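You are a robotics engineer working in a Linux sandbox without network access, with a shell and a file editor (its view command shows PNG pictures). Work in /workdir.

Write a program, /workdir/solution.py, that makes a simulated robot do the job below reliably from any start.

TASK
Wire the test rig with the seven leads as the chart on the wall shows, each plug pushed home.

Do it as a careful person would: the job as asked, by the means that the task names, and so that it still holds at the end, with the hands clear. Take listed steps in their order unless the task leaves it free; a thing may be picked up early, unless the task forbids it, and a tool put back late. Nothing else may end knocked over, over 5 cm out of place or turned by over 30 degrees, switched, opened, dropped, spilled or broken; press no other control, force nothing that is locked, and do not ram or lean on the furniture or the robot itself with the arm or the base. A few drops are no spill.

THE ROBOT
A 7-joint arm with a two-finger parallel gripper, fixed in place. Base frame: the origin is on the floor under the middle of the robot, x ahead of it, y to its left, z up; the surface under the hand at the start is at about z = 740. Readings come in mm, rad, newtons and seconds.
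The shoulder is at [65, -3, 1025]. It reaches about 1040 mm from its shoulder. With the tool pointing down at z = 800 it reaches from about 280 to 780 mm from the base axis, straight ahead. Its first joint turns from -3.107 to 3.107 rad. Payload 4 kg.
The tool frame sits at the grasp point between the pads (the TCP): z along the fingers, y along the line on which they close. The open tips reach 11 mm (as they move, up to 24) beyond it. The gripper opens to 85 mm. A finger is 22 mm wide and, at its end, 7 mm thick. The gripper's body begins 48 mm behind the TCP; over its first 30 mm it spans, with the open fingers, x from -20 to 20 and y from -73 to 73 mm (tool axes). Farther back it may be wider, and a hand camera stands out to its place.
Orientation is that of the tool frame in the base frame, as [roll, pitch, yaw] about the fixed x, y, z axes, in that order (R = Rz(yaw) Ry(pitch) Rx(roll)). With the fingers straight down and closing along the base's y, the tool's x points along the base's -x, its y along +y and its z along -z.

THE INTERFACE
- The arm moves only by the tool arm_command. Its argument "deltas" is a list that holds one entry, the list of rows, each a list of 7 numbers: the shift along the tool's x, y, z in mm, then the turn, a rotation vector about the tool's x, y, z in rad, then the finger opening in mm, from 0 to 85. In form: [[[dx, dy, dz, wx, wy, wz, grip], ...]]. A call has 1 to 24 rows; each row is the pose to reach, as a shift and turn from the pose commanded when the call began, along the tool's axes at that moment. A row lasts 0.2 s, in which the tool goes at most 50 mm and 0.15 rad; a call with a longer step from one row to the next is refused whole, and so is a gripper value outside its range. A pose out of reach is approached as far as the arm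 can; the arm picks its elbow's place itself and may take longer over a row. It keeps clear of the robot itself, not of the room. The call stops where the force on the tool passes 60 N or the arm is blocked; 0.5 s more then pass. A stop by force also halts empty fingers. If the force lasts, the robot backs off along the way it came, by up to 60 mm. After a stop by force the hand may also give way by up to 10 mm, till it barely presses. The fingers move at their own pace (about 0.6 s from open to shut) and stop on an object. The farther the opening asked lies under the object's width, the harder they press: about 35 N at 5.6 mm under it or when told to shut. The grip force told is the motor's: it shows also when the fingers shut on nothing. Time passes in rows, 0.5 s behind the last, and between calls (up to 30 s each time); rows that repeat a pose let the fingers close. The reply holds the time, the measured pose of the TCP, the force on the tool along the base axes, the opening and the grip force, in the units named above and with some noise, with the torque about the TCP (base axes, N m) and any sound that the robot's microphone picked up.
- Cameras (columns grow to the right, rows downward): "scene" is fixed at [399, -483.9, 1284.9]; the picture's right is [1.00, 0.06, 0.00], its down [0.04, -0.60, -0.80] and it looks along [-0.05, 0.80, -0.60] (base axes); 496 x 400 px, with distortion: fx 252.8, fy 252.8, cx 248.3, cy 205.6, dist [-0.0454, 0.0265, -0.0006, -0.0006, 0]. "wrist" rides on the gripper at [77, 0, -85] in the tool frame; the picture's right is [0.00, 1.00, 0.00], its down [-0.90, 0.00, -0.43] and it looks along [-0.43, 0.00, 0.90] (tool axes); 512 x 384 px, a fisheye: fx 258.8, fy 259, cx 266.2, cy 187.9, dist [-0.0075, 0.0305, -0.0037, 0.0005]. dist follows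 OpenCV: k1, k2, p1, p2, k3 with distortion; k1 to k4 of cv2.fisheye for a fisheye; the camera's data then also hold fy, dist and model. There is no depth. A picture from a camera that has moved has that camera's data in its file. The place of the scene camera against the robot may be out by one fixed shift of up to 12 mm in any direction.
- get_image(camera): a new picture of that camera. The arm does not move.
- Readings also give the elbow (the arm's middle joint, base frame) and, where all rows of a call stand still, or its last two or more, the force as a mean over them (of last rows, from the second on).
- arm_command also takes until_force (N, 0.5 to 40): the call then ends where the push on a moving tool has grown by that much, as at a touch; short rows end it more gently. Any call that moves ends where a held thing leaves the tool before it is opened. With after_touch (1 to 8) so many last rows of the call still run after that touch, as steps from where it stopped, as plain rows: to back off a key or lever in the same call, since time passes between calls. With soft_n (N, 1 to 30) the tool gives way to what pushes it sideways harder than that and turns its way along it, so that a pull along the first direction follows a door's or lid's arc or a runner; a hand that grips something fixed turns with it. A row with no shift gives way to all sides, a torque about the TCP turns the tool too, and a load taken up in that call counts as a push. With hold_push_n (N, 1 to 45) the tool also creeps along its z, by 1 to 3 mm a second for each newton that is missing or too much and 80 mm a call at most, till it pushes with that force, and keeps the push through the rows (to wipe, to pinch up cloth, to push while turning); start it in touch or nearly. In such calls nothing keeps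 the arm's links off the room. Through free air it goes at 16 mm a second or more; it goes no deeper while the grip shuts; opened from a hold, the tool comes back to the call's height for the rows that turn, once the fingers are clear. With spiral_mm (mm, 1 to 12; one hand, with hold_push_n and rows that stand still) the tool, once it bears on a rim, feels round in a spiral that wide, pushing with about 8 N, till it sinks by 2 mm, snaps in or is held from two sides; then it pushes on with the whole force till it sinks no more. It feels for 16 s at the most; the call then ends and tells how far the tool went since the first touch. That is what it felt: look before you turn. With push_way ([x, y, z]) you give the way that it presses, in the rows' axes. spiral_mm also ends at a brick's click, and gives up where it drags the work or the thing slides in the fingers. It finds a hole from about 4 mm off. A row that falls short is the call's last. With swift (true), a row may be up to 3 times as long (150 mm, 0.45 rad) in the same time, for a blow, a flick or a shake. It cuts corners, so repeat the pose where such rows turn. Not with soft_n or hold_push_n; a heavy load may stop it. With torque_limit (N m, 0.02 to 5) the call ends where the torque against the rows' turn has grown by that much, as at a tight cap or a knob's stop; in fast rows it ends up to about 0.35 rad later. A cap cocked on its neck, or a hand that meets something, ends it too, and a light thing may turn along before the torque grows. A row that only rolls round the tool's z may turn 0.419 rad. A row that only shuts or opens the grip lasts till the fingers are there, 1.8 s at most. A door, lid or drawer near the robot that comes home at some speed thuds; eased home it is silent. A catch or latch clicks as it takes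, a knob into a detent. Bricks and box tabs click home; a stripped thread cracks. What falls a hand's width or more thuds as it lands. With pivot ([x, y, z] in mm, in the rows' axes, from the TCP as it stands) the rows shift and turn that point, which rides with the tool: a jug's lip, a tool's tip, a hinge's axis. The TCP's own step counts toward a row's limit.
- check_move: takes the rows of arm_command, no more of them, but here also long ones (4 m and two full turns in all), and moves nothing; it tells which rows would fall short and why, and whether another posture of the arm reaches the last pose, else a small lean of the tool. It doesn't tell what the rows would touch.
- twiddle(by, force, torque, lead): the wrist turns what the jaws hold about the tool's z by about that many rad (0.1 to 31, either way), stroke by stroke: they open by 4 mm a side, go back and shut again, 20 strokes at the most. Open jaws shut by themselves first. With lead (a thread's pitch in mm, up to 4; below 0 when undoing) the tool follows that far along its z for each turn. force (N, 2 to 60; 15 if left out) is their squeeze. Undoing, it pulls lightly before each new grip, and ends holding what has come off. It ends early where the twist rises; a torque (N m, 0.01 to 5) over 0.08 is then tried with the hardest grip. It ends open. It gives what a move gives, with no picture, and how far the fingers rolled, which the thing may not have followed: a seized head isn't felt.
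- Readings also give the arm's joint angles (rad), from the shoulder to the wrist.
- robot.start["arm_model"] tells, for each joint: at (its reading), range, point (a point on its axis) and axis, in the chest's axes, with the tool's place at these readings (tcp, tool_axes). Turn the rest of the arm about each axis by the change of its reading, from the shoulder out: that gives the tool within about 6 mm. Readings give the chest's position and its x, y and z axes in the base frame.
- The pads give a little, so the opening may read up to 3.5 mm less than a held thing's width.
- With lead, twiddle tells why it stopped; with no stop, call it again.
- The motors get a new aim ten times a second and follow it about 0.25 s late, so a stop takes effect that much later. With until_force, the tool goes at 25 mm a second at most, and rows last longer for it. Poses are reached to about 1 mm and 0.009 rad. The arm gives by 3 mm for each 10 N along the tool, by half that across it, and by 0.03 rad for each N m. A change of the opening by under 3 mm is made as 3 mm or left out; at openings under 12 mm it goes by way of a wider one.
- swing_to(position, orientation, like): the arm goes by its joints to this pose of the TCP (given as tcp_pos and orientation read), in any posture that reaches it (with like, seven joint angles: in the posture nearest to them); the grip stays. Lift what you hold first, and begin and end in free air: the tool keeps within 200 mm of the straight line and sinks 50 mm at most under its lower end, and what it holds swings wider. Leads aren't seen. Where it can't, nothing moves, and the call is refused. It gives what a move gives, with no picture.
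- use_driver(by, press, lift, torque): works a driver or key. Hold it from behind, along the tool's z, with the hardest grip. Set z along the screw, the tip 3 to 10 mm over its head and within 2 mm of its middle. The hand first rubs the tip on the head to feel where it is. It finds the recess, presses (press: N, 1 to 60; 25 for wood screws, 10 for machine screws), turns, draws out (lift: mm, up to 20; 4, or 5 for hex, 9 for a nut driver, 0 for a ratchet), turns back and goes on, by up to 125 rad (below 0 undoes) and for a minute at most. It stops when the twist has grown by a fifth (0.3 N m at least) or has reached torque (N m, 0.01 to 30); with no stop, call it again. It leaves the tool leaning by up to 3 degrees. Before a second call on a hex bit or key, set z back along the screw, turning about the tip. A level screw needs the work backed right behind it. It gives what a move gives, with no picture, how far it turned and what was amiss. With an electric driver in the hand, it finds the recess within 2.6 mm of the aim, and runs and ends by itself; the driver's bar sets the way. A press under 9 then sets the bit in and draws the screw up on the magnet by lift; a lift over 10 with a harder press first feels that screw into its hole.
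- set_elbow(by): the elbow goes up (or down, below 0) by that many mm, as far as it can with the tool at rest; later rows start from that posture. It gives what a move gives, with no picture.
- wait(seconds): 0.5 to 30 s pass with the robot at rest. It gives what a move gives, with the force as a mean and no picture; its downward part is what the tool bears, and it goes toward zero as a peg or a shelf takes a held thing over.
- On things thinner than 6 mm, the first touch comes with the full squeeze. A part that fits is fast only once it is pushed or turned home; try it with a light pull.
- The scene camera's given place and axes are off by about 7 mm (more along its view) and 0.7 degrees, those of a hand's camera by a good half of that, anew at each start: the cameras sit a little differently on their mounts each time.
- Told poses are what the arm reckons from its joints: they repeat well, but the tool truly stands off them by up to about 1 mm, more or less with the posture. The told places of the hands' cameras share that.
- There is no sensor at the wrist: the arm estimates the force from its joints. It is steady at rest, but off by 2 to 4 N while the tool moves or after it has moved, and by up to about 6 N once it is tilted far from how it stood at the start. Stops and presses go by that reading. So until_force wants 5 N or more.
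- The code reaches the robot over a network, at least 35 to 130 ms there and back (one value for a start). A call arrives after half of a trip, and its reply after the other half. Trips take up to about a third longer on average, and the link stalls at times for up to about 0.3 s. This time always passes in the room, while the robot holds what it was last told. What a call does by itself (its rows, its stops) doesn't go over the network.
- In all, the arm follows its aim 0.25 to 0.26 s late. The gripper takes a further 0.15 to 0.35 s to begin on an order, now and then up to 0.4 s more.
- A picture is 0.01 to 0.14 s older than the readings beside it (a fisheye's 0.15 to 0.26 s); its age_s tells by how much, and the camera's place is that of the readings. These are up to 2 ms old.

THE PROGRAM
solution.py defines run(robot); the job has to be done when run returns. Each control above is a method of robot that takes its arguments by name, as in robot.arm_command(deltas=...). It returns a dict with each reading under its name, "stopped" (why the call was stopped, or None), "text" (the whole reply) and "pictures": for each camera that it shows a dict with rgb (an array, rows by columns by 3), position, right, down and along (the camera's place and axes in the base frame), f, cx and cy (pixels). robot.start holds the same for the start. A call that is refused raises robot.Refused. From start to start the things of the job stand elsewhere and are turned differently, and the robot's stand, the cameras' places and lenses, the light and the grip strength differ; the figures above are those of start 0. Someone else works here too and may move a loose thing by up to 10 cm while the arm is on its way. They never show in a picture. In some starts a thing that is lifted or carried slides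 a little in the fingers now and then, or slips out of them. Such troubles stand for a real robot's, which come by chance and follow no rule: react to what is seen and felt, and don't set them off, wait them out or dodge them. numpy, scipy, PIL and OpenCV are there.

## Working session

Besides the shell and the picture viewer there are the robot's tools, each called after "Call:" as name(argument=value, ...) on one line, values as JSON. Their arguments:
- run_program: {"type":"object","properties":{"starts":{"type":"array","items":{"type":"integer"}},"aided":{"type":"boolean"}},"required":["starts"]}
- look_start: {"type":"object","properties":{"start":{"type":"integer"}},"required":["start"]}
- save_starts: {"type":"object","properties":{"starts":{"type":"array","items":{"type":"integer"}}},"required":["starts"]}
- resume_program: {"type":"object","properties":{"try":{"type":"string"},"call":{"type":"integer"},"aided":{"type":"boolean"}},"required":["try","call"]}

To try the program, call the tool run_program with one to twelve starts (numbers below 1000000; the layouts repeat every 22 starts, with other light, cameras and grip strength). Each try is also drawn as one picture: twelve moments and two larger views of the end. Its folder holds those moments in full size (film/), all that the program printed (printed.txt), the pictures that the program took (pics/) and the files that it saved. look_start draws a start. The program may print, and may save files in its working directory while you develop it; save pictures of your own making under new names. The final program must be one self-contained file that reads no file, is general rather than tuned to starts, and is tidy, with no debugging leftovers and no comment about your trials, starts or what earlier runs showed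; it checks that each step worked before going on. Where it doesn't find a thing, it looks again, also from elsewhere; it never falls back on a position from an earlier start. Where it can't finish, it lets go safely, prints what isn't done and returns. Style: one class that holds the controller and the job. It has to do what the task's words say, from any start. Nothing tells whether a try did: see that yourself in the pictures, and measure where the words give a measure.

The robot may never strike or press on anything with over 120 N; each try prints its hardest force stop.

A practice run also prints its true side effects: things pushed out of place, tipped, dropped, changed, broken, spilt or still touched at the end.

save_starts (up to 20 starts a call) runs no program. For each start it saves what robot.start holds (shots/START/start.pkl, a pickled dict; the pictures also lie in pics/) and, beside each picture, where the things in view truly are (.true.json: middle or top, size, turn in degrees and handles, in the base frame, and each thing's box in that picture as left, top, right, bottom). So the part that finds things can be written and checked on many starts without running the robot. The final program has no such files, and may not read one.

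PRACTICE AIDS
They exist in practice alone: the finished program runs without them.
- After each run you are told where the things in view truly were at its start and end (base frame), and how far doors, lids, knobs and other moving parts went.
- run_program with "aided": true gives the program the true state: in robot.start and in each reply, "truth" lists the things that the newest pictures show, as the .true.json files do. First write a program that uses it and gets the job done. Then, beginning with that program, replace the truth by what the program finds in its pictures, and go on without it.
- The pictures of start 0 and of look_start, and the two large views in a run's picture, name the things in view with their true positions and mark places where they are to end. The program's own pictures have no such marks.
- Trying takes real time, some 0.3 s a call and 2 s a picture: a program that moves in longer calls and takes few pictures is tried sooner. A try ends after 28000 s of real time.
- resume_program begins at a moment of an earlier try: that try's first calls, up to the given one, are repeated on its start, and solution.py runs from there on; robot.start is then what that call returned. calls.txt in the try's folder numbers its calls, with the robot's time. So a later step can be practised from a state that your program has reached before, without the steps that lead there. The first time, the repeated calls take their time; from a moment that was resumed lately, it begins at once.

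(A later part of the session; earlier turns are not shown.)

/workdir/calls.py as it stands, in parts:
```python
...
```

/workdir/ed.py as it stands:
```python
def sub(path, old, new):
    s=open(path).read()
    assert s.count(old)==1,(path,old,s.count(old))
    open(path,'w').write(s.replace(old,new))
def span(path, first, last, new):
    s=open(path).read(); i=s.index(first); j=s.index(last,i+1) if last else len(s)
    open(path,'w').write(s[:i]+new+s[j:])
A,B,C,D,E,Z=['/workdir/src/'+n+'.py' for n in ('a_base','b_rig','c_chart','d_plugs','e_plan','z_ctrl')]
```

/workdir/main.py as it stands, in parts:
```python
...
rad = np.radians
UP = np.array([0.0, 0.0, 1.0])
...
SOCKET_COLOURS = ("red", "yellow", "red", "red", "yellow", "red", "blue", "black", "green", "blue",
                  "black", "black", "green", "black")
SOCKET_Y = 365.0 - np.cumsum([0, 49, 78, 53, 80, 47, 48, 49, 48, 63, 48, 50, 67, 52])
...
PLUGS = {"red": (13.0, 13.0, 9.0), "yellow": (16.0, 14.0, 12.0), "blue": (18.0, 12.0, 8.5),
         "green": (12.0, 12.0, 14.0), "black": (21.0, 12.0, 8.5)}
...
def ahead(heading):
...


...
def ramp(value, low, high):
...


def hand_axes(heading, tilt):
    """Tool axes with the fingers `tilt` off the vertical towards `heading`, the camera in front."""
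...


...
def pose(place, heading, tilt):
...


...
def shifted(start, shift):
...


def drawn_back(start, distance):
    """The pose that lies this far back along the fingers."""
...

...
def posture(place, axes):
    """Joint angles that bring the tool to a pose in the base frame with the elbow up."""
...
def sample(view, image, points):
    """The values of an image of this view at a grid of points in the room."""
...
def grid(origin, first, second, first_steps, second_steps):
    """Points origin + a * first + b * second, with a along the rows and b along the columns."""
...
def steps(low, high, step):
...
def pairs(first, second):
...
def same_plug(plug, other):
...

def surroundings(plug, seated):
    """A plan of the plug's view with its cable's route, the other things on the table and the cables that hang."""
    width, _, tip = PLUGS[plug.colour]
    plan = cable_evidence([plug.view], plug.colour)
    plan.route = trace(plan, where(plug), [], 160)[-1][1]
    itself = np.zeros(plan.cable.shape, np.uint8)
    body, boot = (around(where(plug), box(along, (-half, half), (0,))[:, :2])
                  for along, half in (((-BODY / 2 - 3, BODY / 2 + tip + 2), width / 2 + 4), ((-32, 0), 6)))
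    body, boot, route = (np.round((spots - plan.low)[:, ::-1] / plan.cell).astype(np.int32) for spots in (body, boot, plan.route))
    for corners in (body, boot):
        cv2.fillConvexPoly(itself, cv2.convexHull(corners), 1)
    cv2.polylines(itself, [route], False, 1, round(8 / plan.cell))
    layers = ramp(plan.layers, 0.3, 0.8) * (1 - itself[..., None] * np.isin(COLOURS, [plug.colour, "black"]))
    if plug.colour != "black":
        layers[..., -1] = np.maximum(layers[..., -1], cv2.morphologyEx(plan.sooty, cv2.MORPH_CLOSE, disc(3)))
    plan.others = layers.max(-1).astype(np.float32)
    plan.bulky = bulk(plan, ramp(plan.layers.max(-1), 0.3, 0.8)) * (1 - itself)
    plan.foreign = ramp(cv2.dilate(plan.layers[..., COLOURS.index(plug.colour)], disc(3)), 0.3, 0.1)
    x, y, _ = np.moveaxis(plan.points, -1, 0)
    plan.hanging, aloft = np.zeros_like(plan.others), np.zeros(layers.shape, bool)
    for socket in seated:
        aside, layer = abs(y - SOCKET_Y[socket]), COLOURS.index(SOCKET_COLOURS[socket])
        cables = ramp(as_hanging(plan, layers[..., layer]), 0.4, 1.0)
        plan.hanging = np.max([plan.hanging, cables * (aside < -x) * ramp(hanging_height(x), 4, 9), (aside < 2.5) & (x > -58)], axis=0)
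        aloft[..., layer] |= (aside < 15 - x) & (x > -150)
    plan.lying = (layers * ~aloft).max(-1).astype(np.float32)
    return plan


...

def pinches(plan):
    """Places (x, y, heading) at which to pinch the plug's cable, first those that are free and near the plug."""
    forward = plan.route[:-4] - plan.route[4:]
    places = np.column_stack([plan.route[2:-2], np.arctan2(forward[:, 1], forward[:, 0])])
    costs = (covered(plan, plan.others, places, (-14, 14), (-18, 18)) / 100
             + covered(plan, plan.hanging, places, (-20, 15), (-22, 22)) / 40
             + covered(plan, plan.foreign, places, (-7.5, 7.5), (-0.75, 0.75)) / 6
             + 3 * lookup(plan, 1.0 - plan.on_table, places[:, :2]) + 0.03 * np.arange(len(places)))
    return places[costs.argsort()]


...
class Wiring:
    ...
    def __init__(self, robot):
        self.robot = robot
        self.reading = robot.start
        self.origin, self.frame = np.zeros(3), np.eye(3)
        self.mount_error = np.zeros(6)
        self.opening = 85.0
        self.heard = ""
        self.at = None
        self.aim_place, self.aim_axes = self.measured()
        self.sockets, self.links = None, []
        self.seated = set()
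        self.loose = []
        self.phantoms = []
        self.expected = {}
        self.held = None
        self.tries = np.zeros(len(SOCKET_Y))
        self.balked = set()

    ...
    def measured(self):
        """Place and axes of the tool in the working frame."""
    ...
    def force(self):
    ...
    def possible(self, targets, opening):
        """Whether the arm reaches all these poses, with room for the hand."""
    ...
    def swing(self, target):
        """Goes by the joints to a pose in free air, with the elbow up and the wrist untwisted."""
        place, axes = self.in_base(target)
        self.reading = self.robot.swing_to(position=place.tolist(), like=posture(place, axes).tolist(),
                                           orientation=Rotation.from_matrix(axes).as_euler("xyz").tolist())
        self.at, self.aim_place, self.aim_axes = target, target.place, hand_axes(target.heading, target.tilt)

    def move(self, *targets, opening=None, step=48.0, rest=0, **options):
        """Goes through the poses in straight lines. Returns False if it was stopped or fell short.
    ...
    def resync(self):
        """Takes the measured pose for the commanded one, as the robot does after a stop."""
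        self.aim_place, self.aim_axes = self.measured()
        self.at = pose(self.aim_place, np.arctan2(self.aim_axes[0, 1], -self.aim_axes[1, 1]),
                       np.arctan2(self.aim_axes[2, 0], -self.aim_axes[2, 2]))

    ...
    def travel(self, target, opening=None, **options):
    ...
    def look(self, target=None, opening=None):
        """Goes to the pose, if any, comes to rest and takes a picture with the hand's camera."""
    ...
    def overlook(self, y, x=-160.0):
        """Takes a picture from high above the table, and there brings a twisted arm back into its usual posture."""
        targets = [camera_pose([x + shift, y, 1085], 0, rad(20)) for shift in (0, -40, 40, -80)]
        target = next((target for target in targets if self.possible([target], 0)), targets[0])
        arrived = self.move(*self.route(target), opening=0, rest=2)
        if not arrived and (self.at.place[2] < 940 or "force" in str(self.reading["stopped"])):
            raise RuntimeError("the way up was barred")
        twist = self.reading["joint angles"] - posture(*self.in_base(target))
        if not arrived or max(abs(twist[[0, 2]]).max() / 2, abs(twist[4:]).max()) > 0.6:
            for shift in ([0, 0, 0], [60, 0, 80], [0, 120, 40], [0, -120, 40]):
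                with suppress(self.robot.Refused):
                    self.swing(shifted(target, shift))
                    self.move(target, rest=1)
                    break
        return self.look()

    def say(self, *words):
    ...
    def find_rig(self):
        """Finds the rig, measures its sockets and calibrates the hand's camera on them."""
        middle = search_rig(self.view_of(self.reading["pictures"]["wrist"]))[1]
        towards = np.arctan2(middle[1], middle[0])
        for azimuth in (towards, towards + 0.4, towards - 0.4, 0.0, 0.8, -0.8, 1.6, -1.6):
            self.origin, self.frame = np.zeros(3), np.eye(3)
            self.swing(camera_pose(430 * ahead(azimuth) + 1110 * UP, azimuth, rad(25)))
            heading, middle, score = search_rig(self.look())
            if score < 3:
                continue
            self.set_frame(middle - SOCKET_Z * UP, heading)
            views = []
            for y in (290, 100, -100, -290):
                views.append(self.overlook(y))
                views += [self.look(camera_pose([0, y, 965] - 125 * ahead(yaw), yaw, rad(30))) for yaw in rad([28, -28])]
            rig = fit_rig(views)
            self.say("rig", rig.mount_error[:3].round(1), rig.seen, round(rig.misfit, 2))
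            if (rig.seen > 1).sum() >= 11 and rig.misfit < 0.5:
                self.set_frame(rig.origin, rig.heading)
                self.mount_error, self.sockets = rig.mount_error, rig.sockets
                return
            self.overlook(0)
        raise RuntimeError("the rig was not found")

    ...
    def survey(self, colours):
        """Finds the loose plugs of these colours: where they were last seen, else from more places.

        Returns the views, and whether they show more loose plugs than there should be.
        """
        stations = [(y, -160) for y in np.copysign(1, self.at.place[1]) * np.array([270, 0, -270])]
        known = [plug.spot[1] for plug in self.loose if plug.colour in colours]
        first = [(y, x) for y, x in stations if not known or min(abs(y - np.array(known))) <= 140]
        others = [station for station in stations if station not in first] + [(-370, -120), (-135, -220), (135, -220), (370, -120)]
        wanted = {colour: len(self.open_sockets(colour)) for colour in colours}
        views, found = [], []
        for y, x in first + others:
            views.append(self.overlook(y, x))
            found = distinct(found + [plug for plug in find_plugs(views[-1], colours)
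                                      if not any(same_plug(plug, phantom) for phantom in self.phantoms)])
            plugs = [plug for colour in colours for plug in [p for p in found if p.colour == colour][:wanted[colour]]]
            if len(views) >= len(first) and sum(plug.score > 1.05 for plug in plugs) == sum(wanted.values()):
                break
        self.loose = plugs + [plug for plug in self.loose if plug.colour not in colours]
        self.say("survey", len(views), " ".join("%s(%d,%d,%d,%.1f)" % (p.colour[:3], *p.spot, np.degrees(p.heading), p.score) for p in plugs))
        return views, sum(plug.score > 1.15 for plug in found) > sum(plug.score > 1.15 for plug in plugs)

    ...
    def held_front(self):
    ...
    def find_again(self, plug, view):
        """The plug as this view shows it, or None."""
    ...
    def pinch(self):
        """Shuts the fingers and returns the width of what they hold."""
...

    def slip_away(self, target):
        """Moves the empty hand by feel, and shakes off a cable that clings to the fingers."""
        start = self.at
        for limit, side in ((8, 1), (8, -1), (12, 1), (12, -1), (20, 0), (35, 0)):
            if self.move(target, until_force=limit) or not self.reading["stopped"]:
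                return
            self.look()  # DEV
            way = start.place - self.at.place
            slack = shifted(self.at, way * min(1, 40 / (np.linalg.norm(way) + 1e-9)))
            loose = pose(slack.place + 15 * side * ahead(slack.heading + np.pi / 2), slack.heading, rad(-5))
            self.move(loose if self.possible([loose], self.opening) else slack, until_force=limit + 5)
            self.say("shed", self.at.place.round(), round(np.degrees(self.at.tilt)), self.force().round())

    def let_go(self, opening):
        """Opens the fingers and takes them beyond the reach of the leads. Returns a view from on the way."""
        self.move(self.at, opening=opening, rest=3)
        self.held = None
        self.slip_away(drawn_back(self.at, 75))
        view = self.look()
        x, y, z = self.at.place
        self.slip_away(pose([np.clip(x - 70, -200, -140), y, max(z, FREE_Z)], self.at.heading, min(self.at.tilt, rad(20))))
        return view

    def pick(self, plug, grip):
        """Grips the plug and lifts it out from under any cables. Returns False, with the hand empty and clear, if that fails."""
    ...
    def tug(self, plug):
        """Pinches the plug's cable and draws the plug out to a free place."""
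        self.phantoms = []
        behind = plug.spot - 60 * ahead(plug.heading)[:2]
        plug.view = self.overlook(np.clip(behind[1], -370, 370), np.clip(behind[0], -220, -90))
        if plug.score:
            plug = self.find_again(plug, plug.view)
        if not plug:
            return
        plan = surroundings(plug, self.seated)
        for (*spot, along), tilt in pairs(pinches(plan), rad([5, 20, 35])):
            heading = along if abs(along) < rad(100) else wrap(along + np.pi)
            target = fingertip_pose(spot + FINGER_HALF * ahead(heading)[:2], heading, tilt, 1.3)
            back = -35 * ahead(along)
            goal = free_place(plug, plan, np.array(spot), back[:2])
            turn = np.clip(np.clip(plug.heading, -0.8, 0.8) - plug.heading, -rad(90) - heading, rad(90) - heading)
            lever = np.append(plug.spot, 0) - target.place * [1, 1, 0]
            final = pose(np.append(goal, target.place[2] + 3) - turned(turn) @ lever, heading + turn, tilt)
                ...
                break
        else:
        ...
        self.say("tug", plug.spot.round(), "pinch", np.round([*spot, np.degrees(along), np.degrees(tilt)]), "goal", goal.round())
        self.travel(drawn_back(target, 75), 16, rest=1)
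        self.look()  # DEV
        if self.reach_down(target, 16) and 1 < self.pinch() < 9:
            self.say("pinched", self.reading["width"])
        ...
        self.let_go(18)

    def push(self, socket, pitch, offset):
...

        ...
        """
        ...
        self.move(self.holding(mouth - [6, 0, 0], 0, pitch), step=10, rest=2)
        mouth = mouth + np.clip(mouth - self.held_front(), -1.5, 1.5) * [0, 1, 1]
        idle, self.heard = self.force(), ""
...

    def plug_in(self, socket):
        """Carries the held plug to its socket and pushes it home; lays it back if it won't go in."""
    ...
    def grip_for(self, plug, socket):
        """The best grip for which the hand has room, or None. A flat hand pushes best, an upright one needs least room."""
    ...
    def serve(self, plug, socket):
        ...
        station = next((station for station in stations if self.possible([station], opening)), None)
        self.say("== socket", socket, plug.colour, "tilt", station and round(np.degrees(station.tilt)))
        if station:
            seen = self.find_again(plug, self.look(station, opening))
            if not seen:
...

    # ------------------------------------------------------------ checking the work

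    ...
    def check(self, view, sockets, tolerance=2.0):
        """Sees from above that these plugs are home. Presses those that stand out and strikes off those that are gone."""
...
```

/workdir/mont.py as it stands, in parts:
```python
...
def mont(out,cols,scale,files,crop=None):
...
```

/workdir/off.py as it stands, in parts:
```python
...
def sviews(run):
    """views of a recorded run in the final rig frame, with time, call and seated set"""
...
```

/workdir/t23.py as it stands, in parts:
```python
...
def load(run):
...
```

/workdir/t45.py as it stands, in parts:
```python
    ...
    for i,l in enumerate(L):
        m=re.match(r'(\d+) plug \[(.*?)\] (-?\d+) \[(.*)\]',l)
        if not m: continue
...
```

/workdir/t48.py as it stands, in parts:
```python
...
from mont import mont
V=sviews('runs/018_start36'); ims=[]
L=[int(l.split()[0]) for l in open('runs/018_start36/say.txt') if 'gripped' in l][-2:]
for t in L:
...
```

View /workdir/v/a.png

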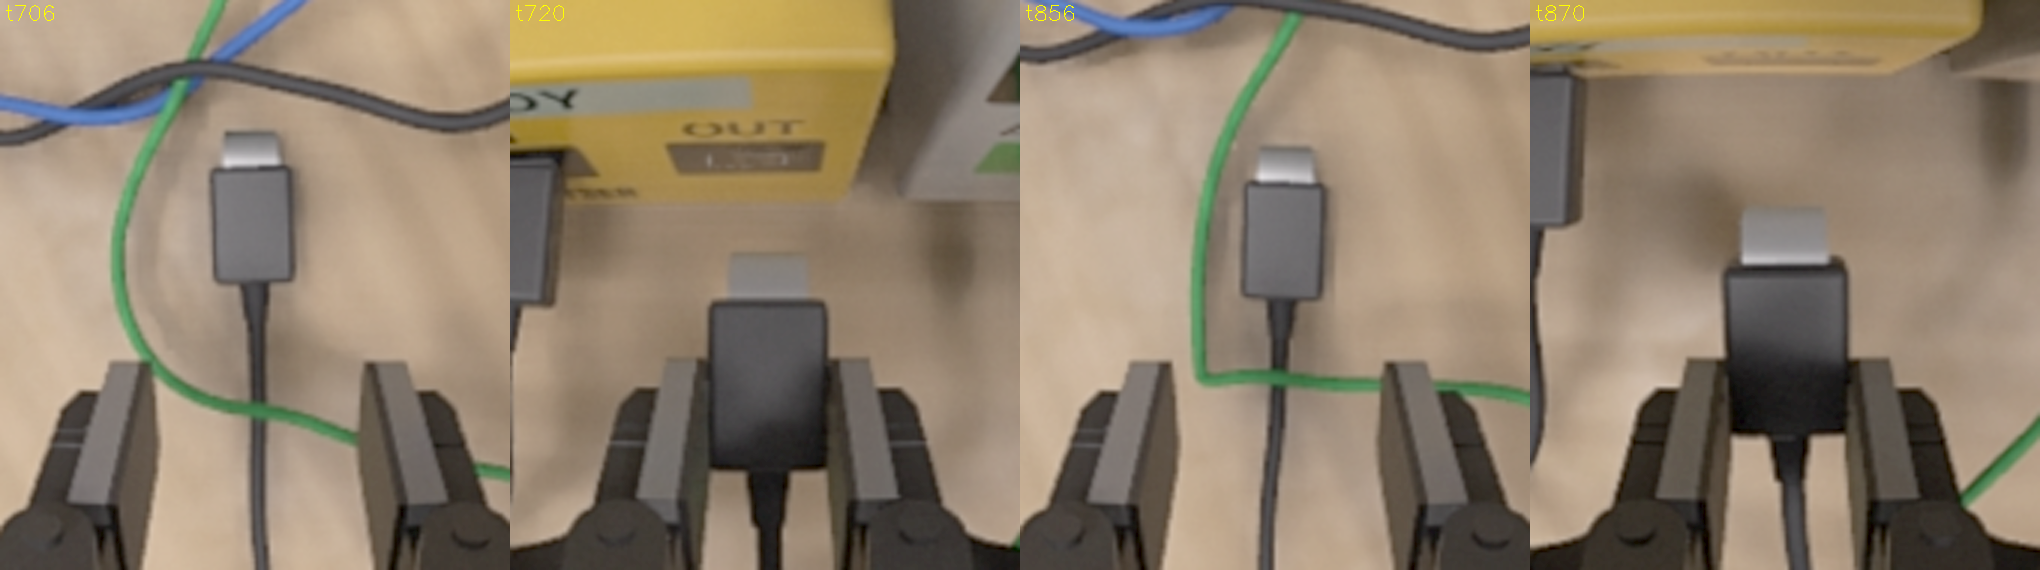

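```bash
cd /workdir && cat > t49.py <<'EOF'
from off import *
from mont import mont
import re
ims=[]
for run in ['runs/018_start36','runs/018_start37','runs/018_start32']:
    V=sviews(run); L=open(run+'/say.txt').read().split('\n')
    for i,l in enumerate(L):
        if '== socket' in l: sock=int(l.split()[3])
        if ' gripped' in l and SOCKET_COLOURS[sock]=='black':
            front=np.array(re.search(r'\[(.*)\]',l)[1].split(),float)
            j=i+1
            while '  push' not in L[j]: j+=1
            v=[v for v in V if v.t<int(L[j].split()[0])][-1]
            c=v.tcp+v.tool@front
            im=sample(v,v.rgb,grid(c+6*UP,-ahead(0),-ahead(np.pi/2),steps(-20,50,0.15),steps(-22,22,0.15)))[...,::-1]
            im=(255*(im/255.)**0.6).astype(np.uint8).copy()
            p=lambda x,y:(int((y+22)/0.15),int((x+20)/0.15))
            cv2.rectangle(im,p(0,-10.5),p(30,10.5),(0,255,255),1); cv2.putText(im,'%s t%d'%(run[-2:],v.t),(5,20),0,0.6,(0,255,255)); ims.append(im)
mont('v/a.png',7,0.95,ims)
EOF
python3 t49.py
```

```text
(no output)
```

View /workdir/v/a.png

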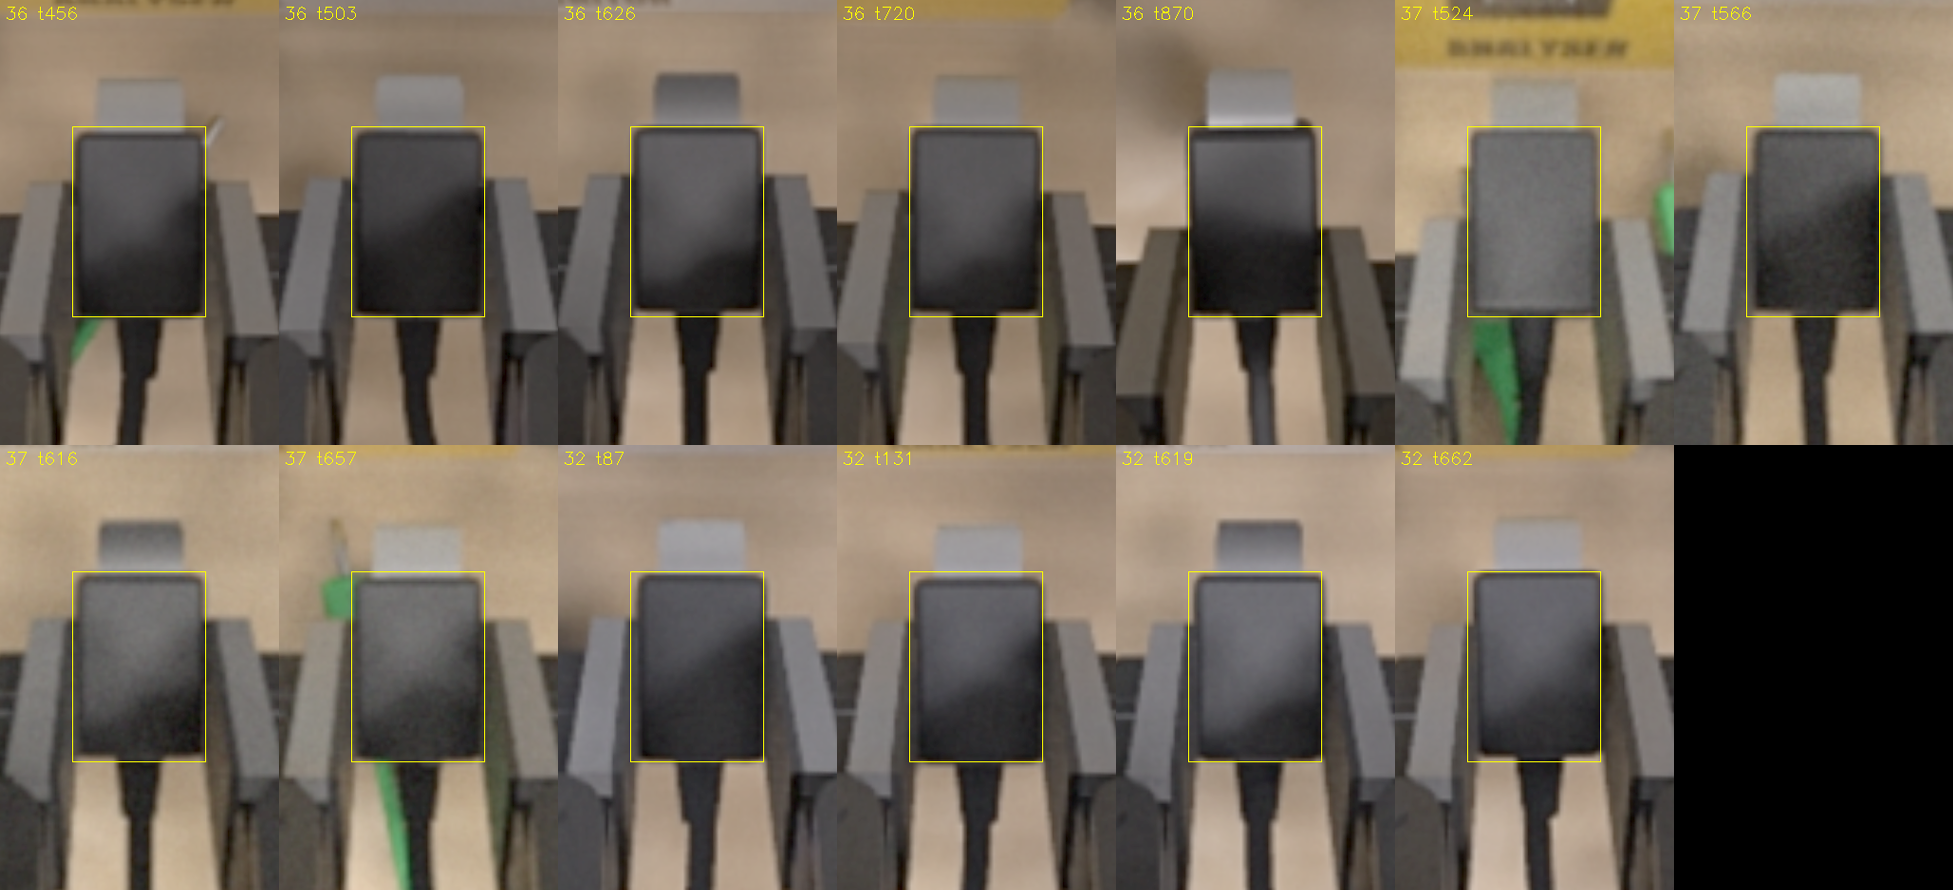

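```bash
cd /workdir && grep "push" runs/018_start36/say.txt | awk '$1>=720 && $1<=742 || $1>=870' | cut -c1-120; python3 calls.py 018_start36 719 729 | cut -c1-120;  python3 calls.py 018_start36 869 885 | cut -c1-120; python3 - <<'EOF'
import pickle,numpy as np
log=pickle.load(open('/workdir/runs/018_start36/log.pkl','rb'))
print(np.round(log[-1][2]['state']['sockets'][9:],1))
for n,kw,r in log:
    if isinstance(r,dict) and 'time' in r and (722<r['time']<726 or 872<r['time']<876): print(r['time'],r['joint angles'],r['orientation'])
EOF
```

```text
724   push (0, 0, 0) 6.5 -0.6 [13. -1. -3.] 20.8 
725   push (0, 0, 0) 10.5 -0.5 [19. -1. -5.] 20.8 
726   push (0, 0, 0) 14.5 -0.6 [25. -1. -4.] 20.8 
731   push (0, -2.5, 0) 6.5 -0.8 [14. -0. -4.] 20.8 
732   push (0, -2.5, 0) 10.5 -0.8 [20. -2. -3.] 20.8 
733   push (0, -2.5, 0) 14.5 -0.7 [25. -2. -4.] 20.8 
737   push (0, 2.5, 0) 6.5 -0.6 [13. -3. -2.] 20.8 
739   push (0, 2.5, 0) 10.5 -0.5 [20. -2. -3.] 20.8 
740   push (0, 2.5, 0) 14.5 -0.4 [24. -3. -1.] 20.8 
874   push (0, 0, 0) 6.5 1.9 [ 5. -1. -2.] 21.2 
875   push (0, 0, 0) 10.5 2.4 [11. -2. -3.] 21.2 
877   push (0, 0, 0) 14.5 3.8 [15. -0. -1.] 21.2 
878   push (0, 0, 0) 18.5 5.1 [17. -2. -2.] 21.2 
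879   push (0, 0, 0) 22.5 5.1 [23. -3. -2.] 21.2 
880   push (0, 0, 0) 26.5 9.1 [21. -3. -1.] 21.2 heard: snap
882   push (0, 0, 0) 30.5 9.1 [24. -2. -0.] 21.2 heard: snap
363 arm_c 9 720.5 [ -63.8 -252.4  822.3] F [ 0.4 -0.6  3.3] T [0.08, 0.23, -0.02] 20.8  
365 arm_c 5 722.1 [ -44.7 -252.6  801.9] F [ 0.4 -0.5  2.1] T [0.08, 0.14, 0.05] 20.8  
366 arm_c 6 723.8 [ -40.1 -251.1  802.4] F [-12.3   0.3   4.7] T [0.13, 0.45, 0.06] 20.8  
367 arm_c 4 725.2 [ -40.1 -251.1  802.3] F [-18.1   0.8   6.6] T [0.16, 0.67, 0.09] 20.8  
368 arm_c 4 726.5 [ -40.1 -251.3  802.3] F [-24.2   0.9   5.8] T [0.08, 0.83, 0.04] 20.8  
369 arm_c 3 727.8 [ -51. -251.  803.] F [ 0.9 -0.6  2.6] T [-0.01, 0.22, 0.02] 20.8  
370 arm_c 3 729.0 [ -45.3 -254.7  802.1] F [ 0.1 -1.2  4.2] T [-0.0, 0.28, 0.1] 20.8  
459 arm_c 10 870.5 [ -65.1 -248.   823.3] F [ 1.1 -0.1  2.6] T [0.06, 0.25, -0.06] 21.2  
461 arm_c 5 872.1 [ -46.8 -247.4  803.2] F [-0.1 -0.8  2.8] T [0.11, -0.18, -0.09] 21.2  
462 arm_c 6 873.9 [ -37.6 -248.7  804.6] F [-5.2  0.1  5.2] T [0.16, 0.28, -0.1] 21.2  
463 arm_c 4 875.2 [ -37.1 -248.6  804.5] F [-11.    1.5   6.1] T [0.08, 0.33, -0.15] 21.2  
464 arm_c 4 876.6 [ -35.8 -248.4  804.4] F [-14.7  -0.6   4.3] T [0.29, 0.26, -0.03] 21.2  
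465 arm_c 3 877.7 [ -34.5 -248.5  804.4] F [-17.5   1.    4.8] T [0.07, 0.66, 0.02] 21.2  
466 arm_c 3 878.9 [ -34.4 -248.6  804.5] F [-22.6   1.7   4.9] T [0.18, 0.75, 0.11] 21.2  
467 arm_c 4 880.2 [ -30.7 -248.2  804.3] F [-21.    1.9   3.4] T [-0.0, 0.89, -0.03] 21.2  
468 arm_c 4 881.5 [ -30.4 -248.1  804.6] F [-23.8   1.5   3. ] T [-0.08, 0.69, -0.08] 21.2  
469 arm_c 3 882.8 [ -30.4 -248.   804.6] F [ 3.  -0.4  3. ] T [0.19, 0.23, -0.02] 20.8  
470 arm_c 4 884.4 [ -32.1 -249.1  804.8] F [2.1 0.6 3.4] T [-0.22, 0.09, -0.12] 30.8  
[[  -0.  -150.1  779.9]
 [  -0.  -198.1  779.9]
 [   0.  -248.2  779.9]
 [  -0.  -315.1  779.9]
 [   0.  -367.   779.9]]
722.1 [-0.194, 0.866, -0.531, 1.796, 0.159, 0.068, 0.55] [-3.135, -0.609, 0.773]
723.8 [-0.169, 0.864, -0.517, 1.773, 0.152, 0.093, 0.538] [-3.131, -0.597, 0.768]
725.2 [-0.171, 0.866, -0.518, 1.775, 0.152, 0.093, 0.538] [-3.131, -0.599, 0.77]
872.1 [-0.01, 0.881, -0.487, 1.477, 0.405, 0.653, 0.22] [-3.14, -0.255, 0.791]
873.9 [0.007, 0.894, -0.482, 1.436, 0.4, 0.681, 0.213] [-3.14, -0.252, 0.782]
875.2 [0.007, 0.894, -0.48, 1.438, 0.401, 0.675, 0.211] [-3.141, -0.254, 0.784]
```

```bash
cd /workdir && python3 calls.py 018_start36 703 760 | cut -c1-130; cat > t50.py <<'EOF'
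from off import *
import re
np.set_printoptions(linewidth=200,suppress=True,precision=1)
for run in sorted(sum([glob.glob('runs/'+p) for p in sys.argv[1:]],[])):
    V=sviews(run); L=open(run+'/say.txt').read().split('\n'); out=[]
    for i,l in enumerate(L):
        if '== socket' in l: sock=int(l.split()[3])
        if ' gripped' in l:
            front=np.array(re.search(r'\[(.*)\]',l)[1].split(),float)
            j=i+1
            while j<len(L) and '  push' not in L[j] and 'survey' not in L[j]: j+=1
            if j>=len(L) or '  push' not in L[j]: continue
            v=[v for v in V if v.t<int(L[j].split()[0])][-1]
            d=v.tcp+v.tool@front-v.sockets[sock]-[-PLUGS[SOCKET_COLOURS[sock]][2]-25,0,20]
            out.append('%.1f,%.1f'%tuple(d[1:]))
    print(run[-2:],*out)
EOF
python3 t50.py '018*'
```

```text
357 arm_c 11 706.0 [-145.8 -222.1  837.5] F [ 0.6 -0.2  3. ] T [-0.1, -0.07, -0.03] 34.8  
359 arm_c 3 707.8 [-150.  -234.2  814. ] F [-0.3 -1.   2.9] T [-0.22, -0.05, -0.07] 34.8  
360 arm_c 2 710.5 [-133.4 -206.6  768. ] F [0.3 0.7 1.4] T [-0.29, -0.12, -0.12] 34.8  
361 arm_c 4 712.7 [-133.4 -206.9  768.5] F [0.8 0.1 1.8] T [-0.22, -0.08, -0.05] 21.2  
362 arm_c 3 716.5 [-146.6 -228.9  828.2] F [ 1.4 -1.1  2.4] T [-0.09, 0.09, -0.02] 21.2  
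363 arm_c 9 720.5 [ -63.8 -252.4  822.3] F [ 0.4 -0.6  3.3] T [0.08, 0.23, -0.02] 20.8  
365 arm_c 5 722.1 [ -44.7 -252.6  801.9] F [ 0.4 -0.5  2.1] T [0.08, 0.14, 0.05] 20.8  
366 arm_c 6 723.8 [ -40.1 -251.1  802.4] F [-12.3   0.3   4.7] T [0.13, 0.45, 0.06] 20.8  
367 arm_c 4 725.2 [ -40.1 -251.1  802.3] F [-18.1   0.8   6.6] T [0.16, 0.67, 0.09] 20.8  
368 arm_c 4 726.5 [ -40.1 -251.3  802.3] F [-24.2   0.9   5.8] T [0.08, 0.83, 0.04] 20.8  
369 arm_c 3 727.8 [ -51. -251.  803.] F [ 0.9 -0.6  2.6] T [-0.01, 0.22, 0.02] 20.8  
370 arm_c 3 729.0 [ -45.3 -254.7  802.1] F [ 0.1 -1.2  4.2] T [-0.0, 0.28, 0.1] 20.8  
371 arm_c 6 730.7 [ -40.3 -253.4  802.3] F [-14.1  -1.1   7.8] T [0.24, 0.47, 0.3] 20.8  
372 arm_c 4 732.0 [ -40.3 -253.3  802.4] F [-19.5   0.7   7.1] T [0.04, 0.57, 0.2] 20.8  
373 arm_c 4 733.4 [ -40.2 -253.4  802.4] F [-24.9   1.1   7.9] T [0.05, 0.71, 0.2] 20.8  
374 arm_c 3 734.5 [ -50.5 -252.5  802.2] F [ 0.3 -1.   2.8] T [0.11, 0.1, 0.12] 20.8  
375 arm_c 3 735.7 [ -44.7 -250.2  802. ] F [ 1.8 -2.3  4.8] T [0.33, 0.46, 0.21] 20.8  
376 arm_c 6 737.4 [ -40.1 -249.7  801.8] F [-11.5   0.6   6.5] T [-0.04, 0.5, -0.12] 20.8  
377 arm_c 4 738.8 [ -40.  -249.7  801.8] F [-18.1   0.1   7.9] T [0.1, 0.71, -0.1] 20.8  
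378 arm_c 4 740.1 [ -39.9 -249.3  801.9] F [-22.1   0.6   5.9] T [-0.02, 0.71, -0.28] 20.8  
379 arm_c 3 741.2 [ -50.7 -247.8  802.5] F [1.5 0.4 3.3] T [0.01, 0.35, -0.06] 20.8  
380 arm_c 3 742.4 [ -46.7 -252.   798.2] F [-0.2 -0.7  3.2] T [0.14, 0.28, 0.02] 20.8  
381 arm_c 6 744.1 [ -42.5 -251.4  798.9] F [-14.4   1.2   5.7] T [-0.02, 0.29, -0.16] 20.8  
382 arm_c 4 745.5 [ -42.4 -251.4  799. ] F [-20.8   0.7   5.4] T [0.02, 0.52, -0.17] 20.8  
383 arm_c 4 746.8 [ -42.5 -251.3  799. ] F [-26.4   1.7   6.9] T [0.01, 0.69, -0.14] 20.8  
384 arm_c 3 748.0 [ -52.5 -250.4  799.5] F [ 1.6 -0.8  3.4] T [0.17, 0.47, 0.0] 20.8  
385 arm_c 4 749.3 [ -42.2 -252.1  802.2] F [ 0.4 -0.9  3.8] T [0.35, 0.3, -0.01] 20.8  
386 arm_c 6 751.0 [ -37.4 -251.4  802.1] F [-12.6   0.2   6.7] T [0.25, 0.45, 0.16] 20.8  
387 arm_c 4 752.4 [ -37.4 -251.4  802.1] F [-18.9   0.7   7.2] T [0.31, 0.45, 0.24] 20.8  
388 arm_c 4 753.7 [ -37.4 -251.6  802. ] F [-23.7  -1.1   5.3] T [0.46, 0.64, 0.32] 20.8  
389 arm_c 3 754.9 [ -48.3 -250.5  802.4] F [1.7 1.  4.9] T [0.04, 0.54, -0.09] 20.8  
390 arm_c 5 756.4 [ -48.7 -252.4  794.5] F [-0.1  1.2  4.9] T [-0.13, 0.4, -0.19] 20.8  
391 arm_c 6 758.2 [ -44.5 -251.   794.1] F [-14.6   0.7   5.6] T [0.02, 0.13, -0.03] 20.8  
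392 arm_c 4 759.5 [ -44.4 -250.8  793.6] F [-20.6   0.8   7.2] T [0.04, 0.42, 0.04] 20.8  
28 0.5,0.6 -0.3,0.3 0.3,-0.1 -0.2,0.3 0.9,0.2 0.2,0.3 -0.4,-0.1 0.3,-0.5 0.5,0.2 1.7,-1.5 2.2,-0.6 2.2,-1.4 1.7,-0.6 2.0,-1.8
31 0.1,1.1 0.2,-0.1 -0.1,-0.1 0.4,0.3 -0.1,0.5 -0.3,0.3 0.2,-0.0 0.5,-0.6 0.2,0.1 -0.1,0.2 0.2,-0.0 0.4,0.7 0.2,0.1 1.2,0.4
32 -0.1,-0.2 -0.1,-0.2 -0.1,-0.7 0.0,0.6 0.4,-0.2 -0.3,0.5 -0.2,0.3 -0.7,-0.5 -0.6,0.3 -0.1,-0.1 -0.1,0.5 -0.1,-0.2 0.5,-0.2 0.7,-0.2
35 0.1,0.0 -0.3,0.2 -0.0,0.5 -0.5,0.3 0.1,0.1 -0.5,0.1 -0.5,0.3 0.4,-0.6 -0.2,0.1 -0.1,0.2 0.2,0.0 -0.2,0.1 0.0,-0.0 1.1,-0.9
36 -0.0,-0.4 0.1,0.1 0.5,0.8 0.3,-0.5 -0.1,-0.1 0.3,0.5 -0.5,0.7 -0.5,-0.1 -0.2,0.8 0.5,0.1 -0.6,0.7 -0.6,-0.2 0.1,-0.1 -4.3,-0.3 0.3,-1.6
37 -0.4,-0.3 -0.2,0.9 0.9,-0.2 0.6,-0.0 -0.7,-0.7 -0.1,0.4 -0.6,0.3 0.1,0.4 -0.1,0.2 0.3,0.3 0.6,-0.0 0.1,0.3 -3.1,-0.2 -2.4,-0.4
45 0.2,0.5 -0.8,-0.2 -0.3,-0.2 0.1,0.2 -0.7,-0.1 -0.2,0.1 0.0,-0.5 0.5,0.4 0.2,-0.2 0.4,0.3 0.7,1.5 0.2,1.3 0.3,0.8 0.5,0.3
48 0.1,-0.2 -0.1,0.2 -0.1,0.4 0.2,0.3 0.1,0.0 -2.1,-1.1 0.1,0.2 -0.4,-0.4 0.4,-0.4 -0.8,0.2 -0.7,0.0 0.0,-0.3 0.2,0.2 0.4,-0.2
```

```bash
cd /workdir && grep -B4 "not there" runs/016*/say.txt runs/018*/say.txt | grep "survey\|not there" | grep -v start35 | cut -c1-200 | head -30; grep -h "^[0-9]* survey" runs/018*/say.txt | grep -o ",[01]\.[0-9])" | sort | uniq -c
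```

```text
runs/016_start21/say.txt-390 survey 2 bla(-89,-83,45,1.5) bla(-48,-364,-18,1.5) bla(-37,-318,-14,1.5)
runs/016_start21/say.txt:393 not there
      5 ,0.7)
      1 ,1.1)
      6 ,1.2)
      6 ,1.3)
    131 ,1.4)
    408 ,1.5)
```

```bash
cd /workdir && python3 - <<'EOF'
import pickle,glob,numpy as np,collections
c=collections.Counter()
for r in glob.glob('runs/018*'):
    for n,kw,x in pickle.load(open(r+'/log.pkl','rb')):
        if isinstance(x,dict) and x.get('width',9)<5 and x['tcp_pos'][2]>900: c[x['width']]+=1
print(sorted(c.items()))
EOF
grep -h "pinched" runs/01[68]*/say.txt | cut -d' ' -f3 | sort -n | tr '\n' ' '
cat > e6.py <<'EOF'
from ed import *
sub(Z,"rig.misfit < 0.5","rig.misfit < 0.8")
# drift of the aim
sub(Z,'''        self.aim_place, self.aim_axes = self.measured()
        self.sockets''','''        self.aim_place, self.aim_axes = self.measured()
        self.adrift = False
        self.sockets''')
sub(Z,'''        self.at, self.aim_place, self.aim_axes = target, target.place, hand_axes(target.heading, target.tilt)
''','''        self.at, self.aim_place, self.aim_axes = target, target.place, hand_axes(target.heading, target.tilt)
        self.adrift = False
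''')
sub(Z,'''        """Takes the measured pose for the commanded one, as the robot does after a stop."""
        self.aim_place, self.aim_axes = self.measured()
''','''        """Takes the measured pose for the commanded one after a stop. That is true to a few mm, until the next swing."""
        self.aim_place, self.aim_axes = self.measured()
        self.adrift = True
''')
sub(Z,'''"""Takes a picture from high above the table, and there brings a twisted arm back into its usual posture."""''',
'''"""Takes a picture from high above the table. There a swing untwists the arm and sets its aim right, if need be."""''')
sub(Z,"if not arrived or max(abs(twist","if self.adrift or max(abs(twist")
sub(Z,"np.clip(mouth - self.held_front(), -1.5, 1.5) * [0, 1, 1]","(mouth - self.held_front()) * [0, 1, 1]")
# weak candidates
sub(Z,'''                                      if not any(same_plug(plug, phantom) for phantom in self.phantoms)])''',
'''                                      if plug.score > 0.8 and not any(same_plug(plug, phantom) for phantom in self.phantoms)])''')
# plugs under seated ones
sub(E,'''def surroundings(plug, seated):''','''def overhung(plug, seated):
    """Whether the plug lies under a seated one or its stiff boot."""
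    return any(np.hypot(min(plug.spot[0] + 50, 0), plug.spot[1] - SOCKET_Y[socket]) < 20 for socket in seated)


def surroundings(plug, seated):''')
span(Z,'''        if station:
            seen = self.find_again''','''    # ------------------------------------------------------------ checking the work''','''        within_reach = station and (self.tries[socket] > 2 or not overhung(plug, self.seated))
        seen = within_reach and self.find_again(plug, self.look(station, opening))
        grip = seen and self.grip_for(seen, socket)
        if seen: self.say("plug", seen.spot.round(1), round(np.degrees(seen.heading)), grip and [round(float(v), 2) for k, v in vars(grip).items() if k != 'entry'])  # DEV
        if grip and grip.entry: self.say('entry', grip.entry)  # DEV
        if grip and grip.blocked < 1.2 + 0.6 * self.tries[socket] and self.pick(seen, grip):
            self.plug_in(socket)
        else:
            self.tug(seen or plug)

''')
sub(Z,'''        self.phantoms = []
        behind = plug.spot''','''        behind = plug.spot''')
sub(Z,'''        if plug.score:
            plug = self.find_again(plug, plug.view)
        if not plug:
            return
        plan = surroundings(plug, self.seated)
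        for (*spot, along), tilt in pairs(pinches(plan), rad([5, 20, 35])):''','''        seen = self.find_again(plug, plug.view) if plug.score else plug
        if not seen and not overhung(plug, self.seated):
            self.say("not there")
            self.phantoms.append(plug)
            return
        plug, self.phantoms = seen or plug, []
        plan = surroundings(plug, self.seated)
        for (*spot, along), tilt in pairs(pinches(plan, self.pinched), rad([5, 20, 35])):''')
sub(Z,'''        self.travel(drawn_back(target, 75), 16, rest=1)
''','''        self.pinched.append(spot)
        self.travel(drawn_back(target, 75), 16, rest=1)
''')
sub(Z,'''        self.phantoms = []
        self.expected''','''        self.phantoms = []
        self.pinched = []
        self.expected''')
sub(Z,'''                self.phantoms = []
                self.check(''','''                self.phantoms, self.pinched = [], []
                self.check(''')
sub(E,'''def pinches(plan):
    """Places (x, y, heading) at which to pinch the plug's cable, first those that are free and near the plug."""''','''def pinches(plan, tried):
    """Places (x, y, heading) at which to pinch the plug's cable, first those that are free, near the plug and untried."""''')
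sub(E,"(-0.75, 0.75)) / 6\n","(-0.75, 0.75)) / 3\n             + sum(2 * ramp(np.linalg.norm(places[:, :2] - spot, axis=1), 25, 10) for spot in tried)\n")
# shedding a cable
span(Z,'''    def slip_away''','''    def let_go''','''    def slip_away(self, target):
        """Moves the empty hand by feel. A cable that clings to the fingers is given slack, so that it slides off them."""
        start = self.at
        for limit, side in ((8, 1), (8, -1), (12, 1), (12, -1), (20, 0), (35, 0)):
            if self.move(target, until_force=limit) or not self.reading["stopped"]:
                return
            self.look()  # DEV
            way = start.place - self.at.place
            slack = shifted(self.at, way * min(1, 40 / (np.linalg.norm(way) + 1e-9)))
            forward = np.clip(-90 - slack.place[0], 0, 45) * ahead(0)
            place = np.maximum(slack.place + forward + 15 * side * ahead(slack.heading + np.pi / 2), [-np.inf, -np.inf, 785])
            options = [pose(place, slack.heading, tilt) for tilt in (rad(-5), slack.tilt)]
            loose = next((option for option in options if self.possible([option], self.opening)), None)
            self.move(loose or slack, until_force=limit + 5)
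            target = shifted(target, forward) if loose else target
            self.say("shed", self.at.place.round(), round(np.degrees(self.at.tilt)), self.force().round())

''')
EOF
python3 e6.py && python3 build.py && python3 -c "import main"; grep -n "pinches" t*.py | head
```

```text
[(0.0, 413)]
1.1 1.5 1.9 2.9 2.9 3.1 3.1 3.1 3.2 3.2 3.2 3.2 3.2 3.3 3.5 3.6 4.0 4.1 t18.py:7:    t=time.time(); pinches,goal=tugs(pl[k],v); print(time.time()-t,pinches[:3].round(1),goal)
t18.py:9:    for q in pinches[:1]:
t28.py:14:        plug=refine(near[0]); plan=surroundings(plug,v.seated); P=pinches(plan); goal=free_place(plug,plan,P[0,:2],-35*ahead(P[0,2])[:2])
```

```bash
cd /workdir && python3 - <<'EOF'
from ed import *
sub(Z,"1 < self.pinch() < 9","0.3 < self.pinch() < 9")
EOF
printf 'w.let_go(31)\nw.wire()' > a1.txt && python3 build.py resume runs/018_start36 418 act a1.txt && sed -n '416,421p' runs/018_start36/calls.txt | cut -c1-200
```

```text
[0, 1, 2, 3, 4, 5, 6, 7, 8, 9, 10, 12, 13]
416 795.6 s arm_command
417 798.6 s arm_command
418 800.4 s arm_command
419 803.1 s arm_command
420 803.1 s get_image
421 805.4 s arm_command
```

Call:
resume_program(try="018_start36", call=418, aided=true)

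```text
start 36: the program ran to its end; ended at 927 s after 68 calls; force stops 0; side effects: none; picture: runs/019_start36/film.png
truly, at the start (base frame, mm): red power lead middle [81.0, 446.0, 743.0]; red power plug middle [140.0, 546.0, 746.0], turned -43.0 degrees; red power plug middle [176.0, 513.0, 746.0], turned -43.0 degrees; yellow network lead middle [282.0, 401.0, 743.0]; yellow network plug middle [319.0, 491.0, 747.0], turned -9.0 degrees; yellow network plug middle [367.0, 484.0, 747.0], turned -9.0 degrees; red power lead middle [225.0, 304.0, 743.0]; red power plug middle [309.0, 383.0, 746.0], turned -59.0 degrees; red power plug middle [334.0, 342.0, 746.0], turned -59.0 degrees; blue usb lead middle [348.0, 248.0, 743.0]; blue usb plug middle [415.0, 342.0, 746.0], turned -47.0 degrees; blue usb plug middle [447.0, 307.0, 746.0], turned -47.0 degrees; black video lead middle [436.0, 253.0, 743.0]; black video plug middle [513.0, 343.0, 746.0], turned -62.0 degrees; black video plug middle [536.0, 301.0, 746.0], turned -62.0 degrees; green audio lead middle [497.0, 178.0, 742.0]
truly, at the end (base frame, mm): red power lead middle [192.0, 531.0, 760.0]; red power plug middle [225.0, 652.0, 780.0], turned -45.0 degrees; red power plug middle [314.0, 562.0, 780.0], turned -45.0 degrees; yellow network lead middle [259.0, 482.0, 764.0]; yellow network plug middle [261.0, 618.0, 780.0], turned -45.0 degrees; yellow network plug middle [410.0, 469.0, 780.0], turned -45.0 degrees; red power lead middle [319.0, 404.0, 762.0]; red power plug middle [352.0, 524.0, 780.0], turned -45.0 degrees; red power plug middle [442.0, 435.0, 780.0], turned -45.0 degrees; blue usb lead middle [473.0, 259.0, 764.0]; blue usb plug middle [476.0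, 400.0, 780.0], turned -44.0 degrees; blue usb plug middle [589.0, 287.0, 780.0], turned -45.0 degrees; black video lead middle [493.0, 236.0, 763.0]; black video plug middle [510.0, 366.0, 780.0], turned -45.0 degrees; black video plug middle [621.0, 254.0, 780.0], turned -48.0 degrees; green audio lead middle [566.0, 179.0, 764.0]
```

```bash
cd /workdir; cat runs/019_start36/say.txt | cut -c1-150
```

```text
804 halted [-161. -245.  804.] stopped in row 2: the force on the tool changed by as much as was asked; the commanded pose now lies on the row's line,
807 shed [-118. -221.  785.] -5 [ 1. -0.  3.]
831 survey 3 bla(-142,-215,65,1.4)
831 pairs black [0]
831 == socket 11 black tilt 20
836 plug [-141.3 -215.5] 61 [0.61, 6.0, -4.5, 35.0, 1.49, 1.45]
840 tug [-142. -215.] pinch [-169. -269.   61.    5.] goal [-107. -225.]
849 pinched 4.0
870 survey 1 bla(-103,-226,47,1.5)
870 pairs black [6]
870 == socket 11 black tilt 20
873 plug [-103.9 -226.4] 46 [0.61, 6.0, 0.0, 35.0, 0.0, -0.08]
880 gripped 20.8 37.5 [11.5 -0.  34.6]
890   push (0, 0, 0) 6.5 2.1 [ 9. -1. -1.] 20.8 
891   push (0, 0, 0) 10.5 2.7 [16. -2. -2.] 20.8 
893   push (0, 0, 0) 14.5 3.9 [18. -2. -0.] 20.8 
894   push (0, 0, 0) 18.5 8.7 [20. -1.  2.] 20.8 heard: snap
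895   push (0, 0, 0) 22.5 9.2 [24. -0. -0.] 20.8 heard: snap
908 out 11 -1.4
910 out 12 -0.0
910 out 13 -0.3
911 out 9 -0.1
911 out 10 0.6
911 out 11 0.0
913 out 7 -0.4
913 out 8 -0.1
914 out 4 0.5
914 out 5 -0.4
914 out 6 -0.3
916 out 2 0.1
916 out 3 0.1
918 out 0 -0.5
918 out 1 -0.2
```

```bash
cd /workdir && python3 build.py && cp -r src src_v6
```

```text
(no output)
```

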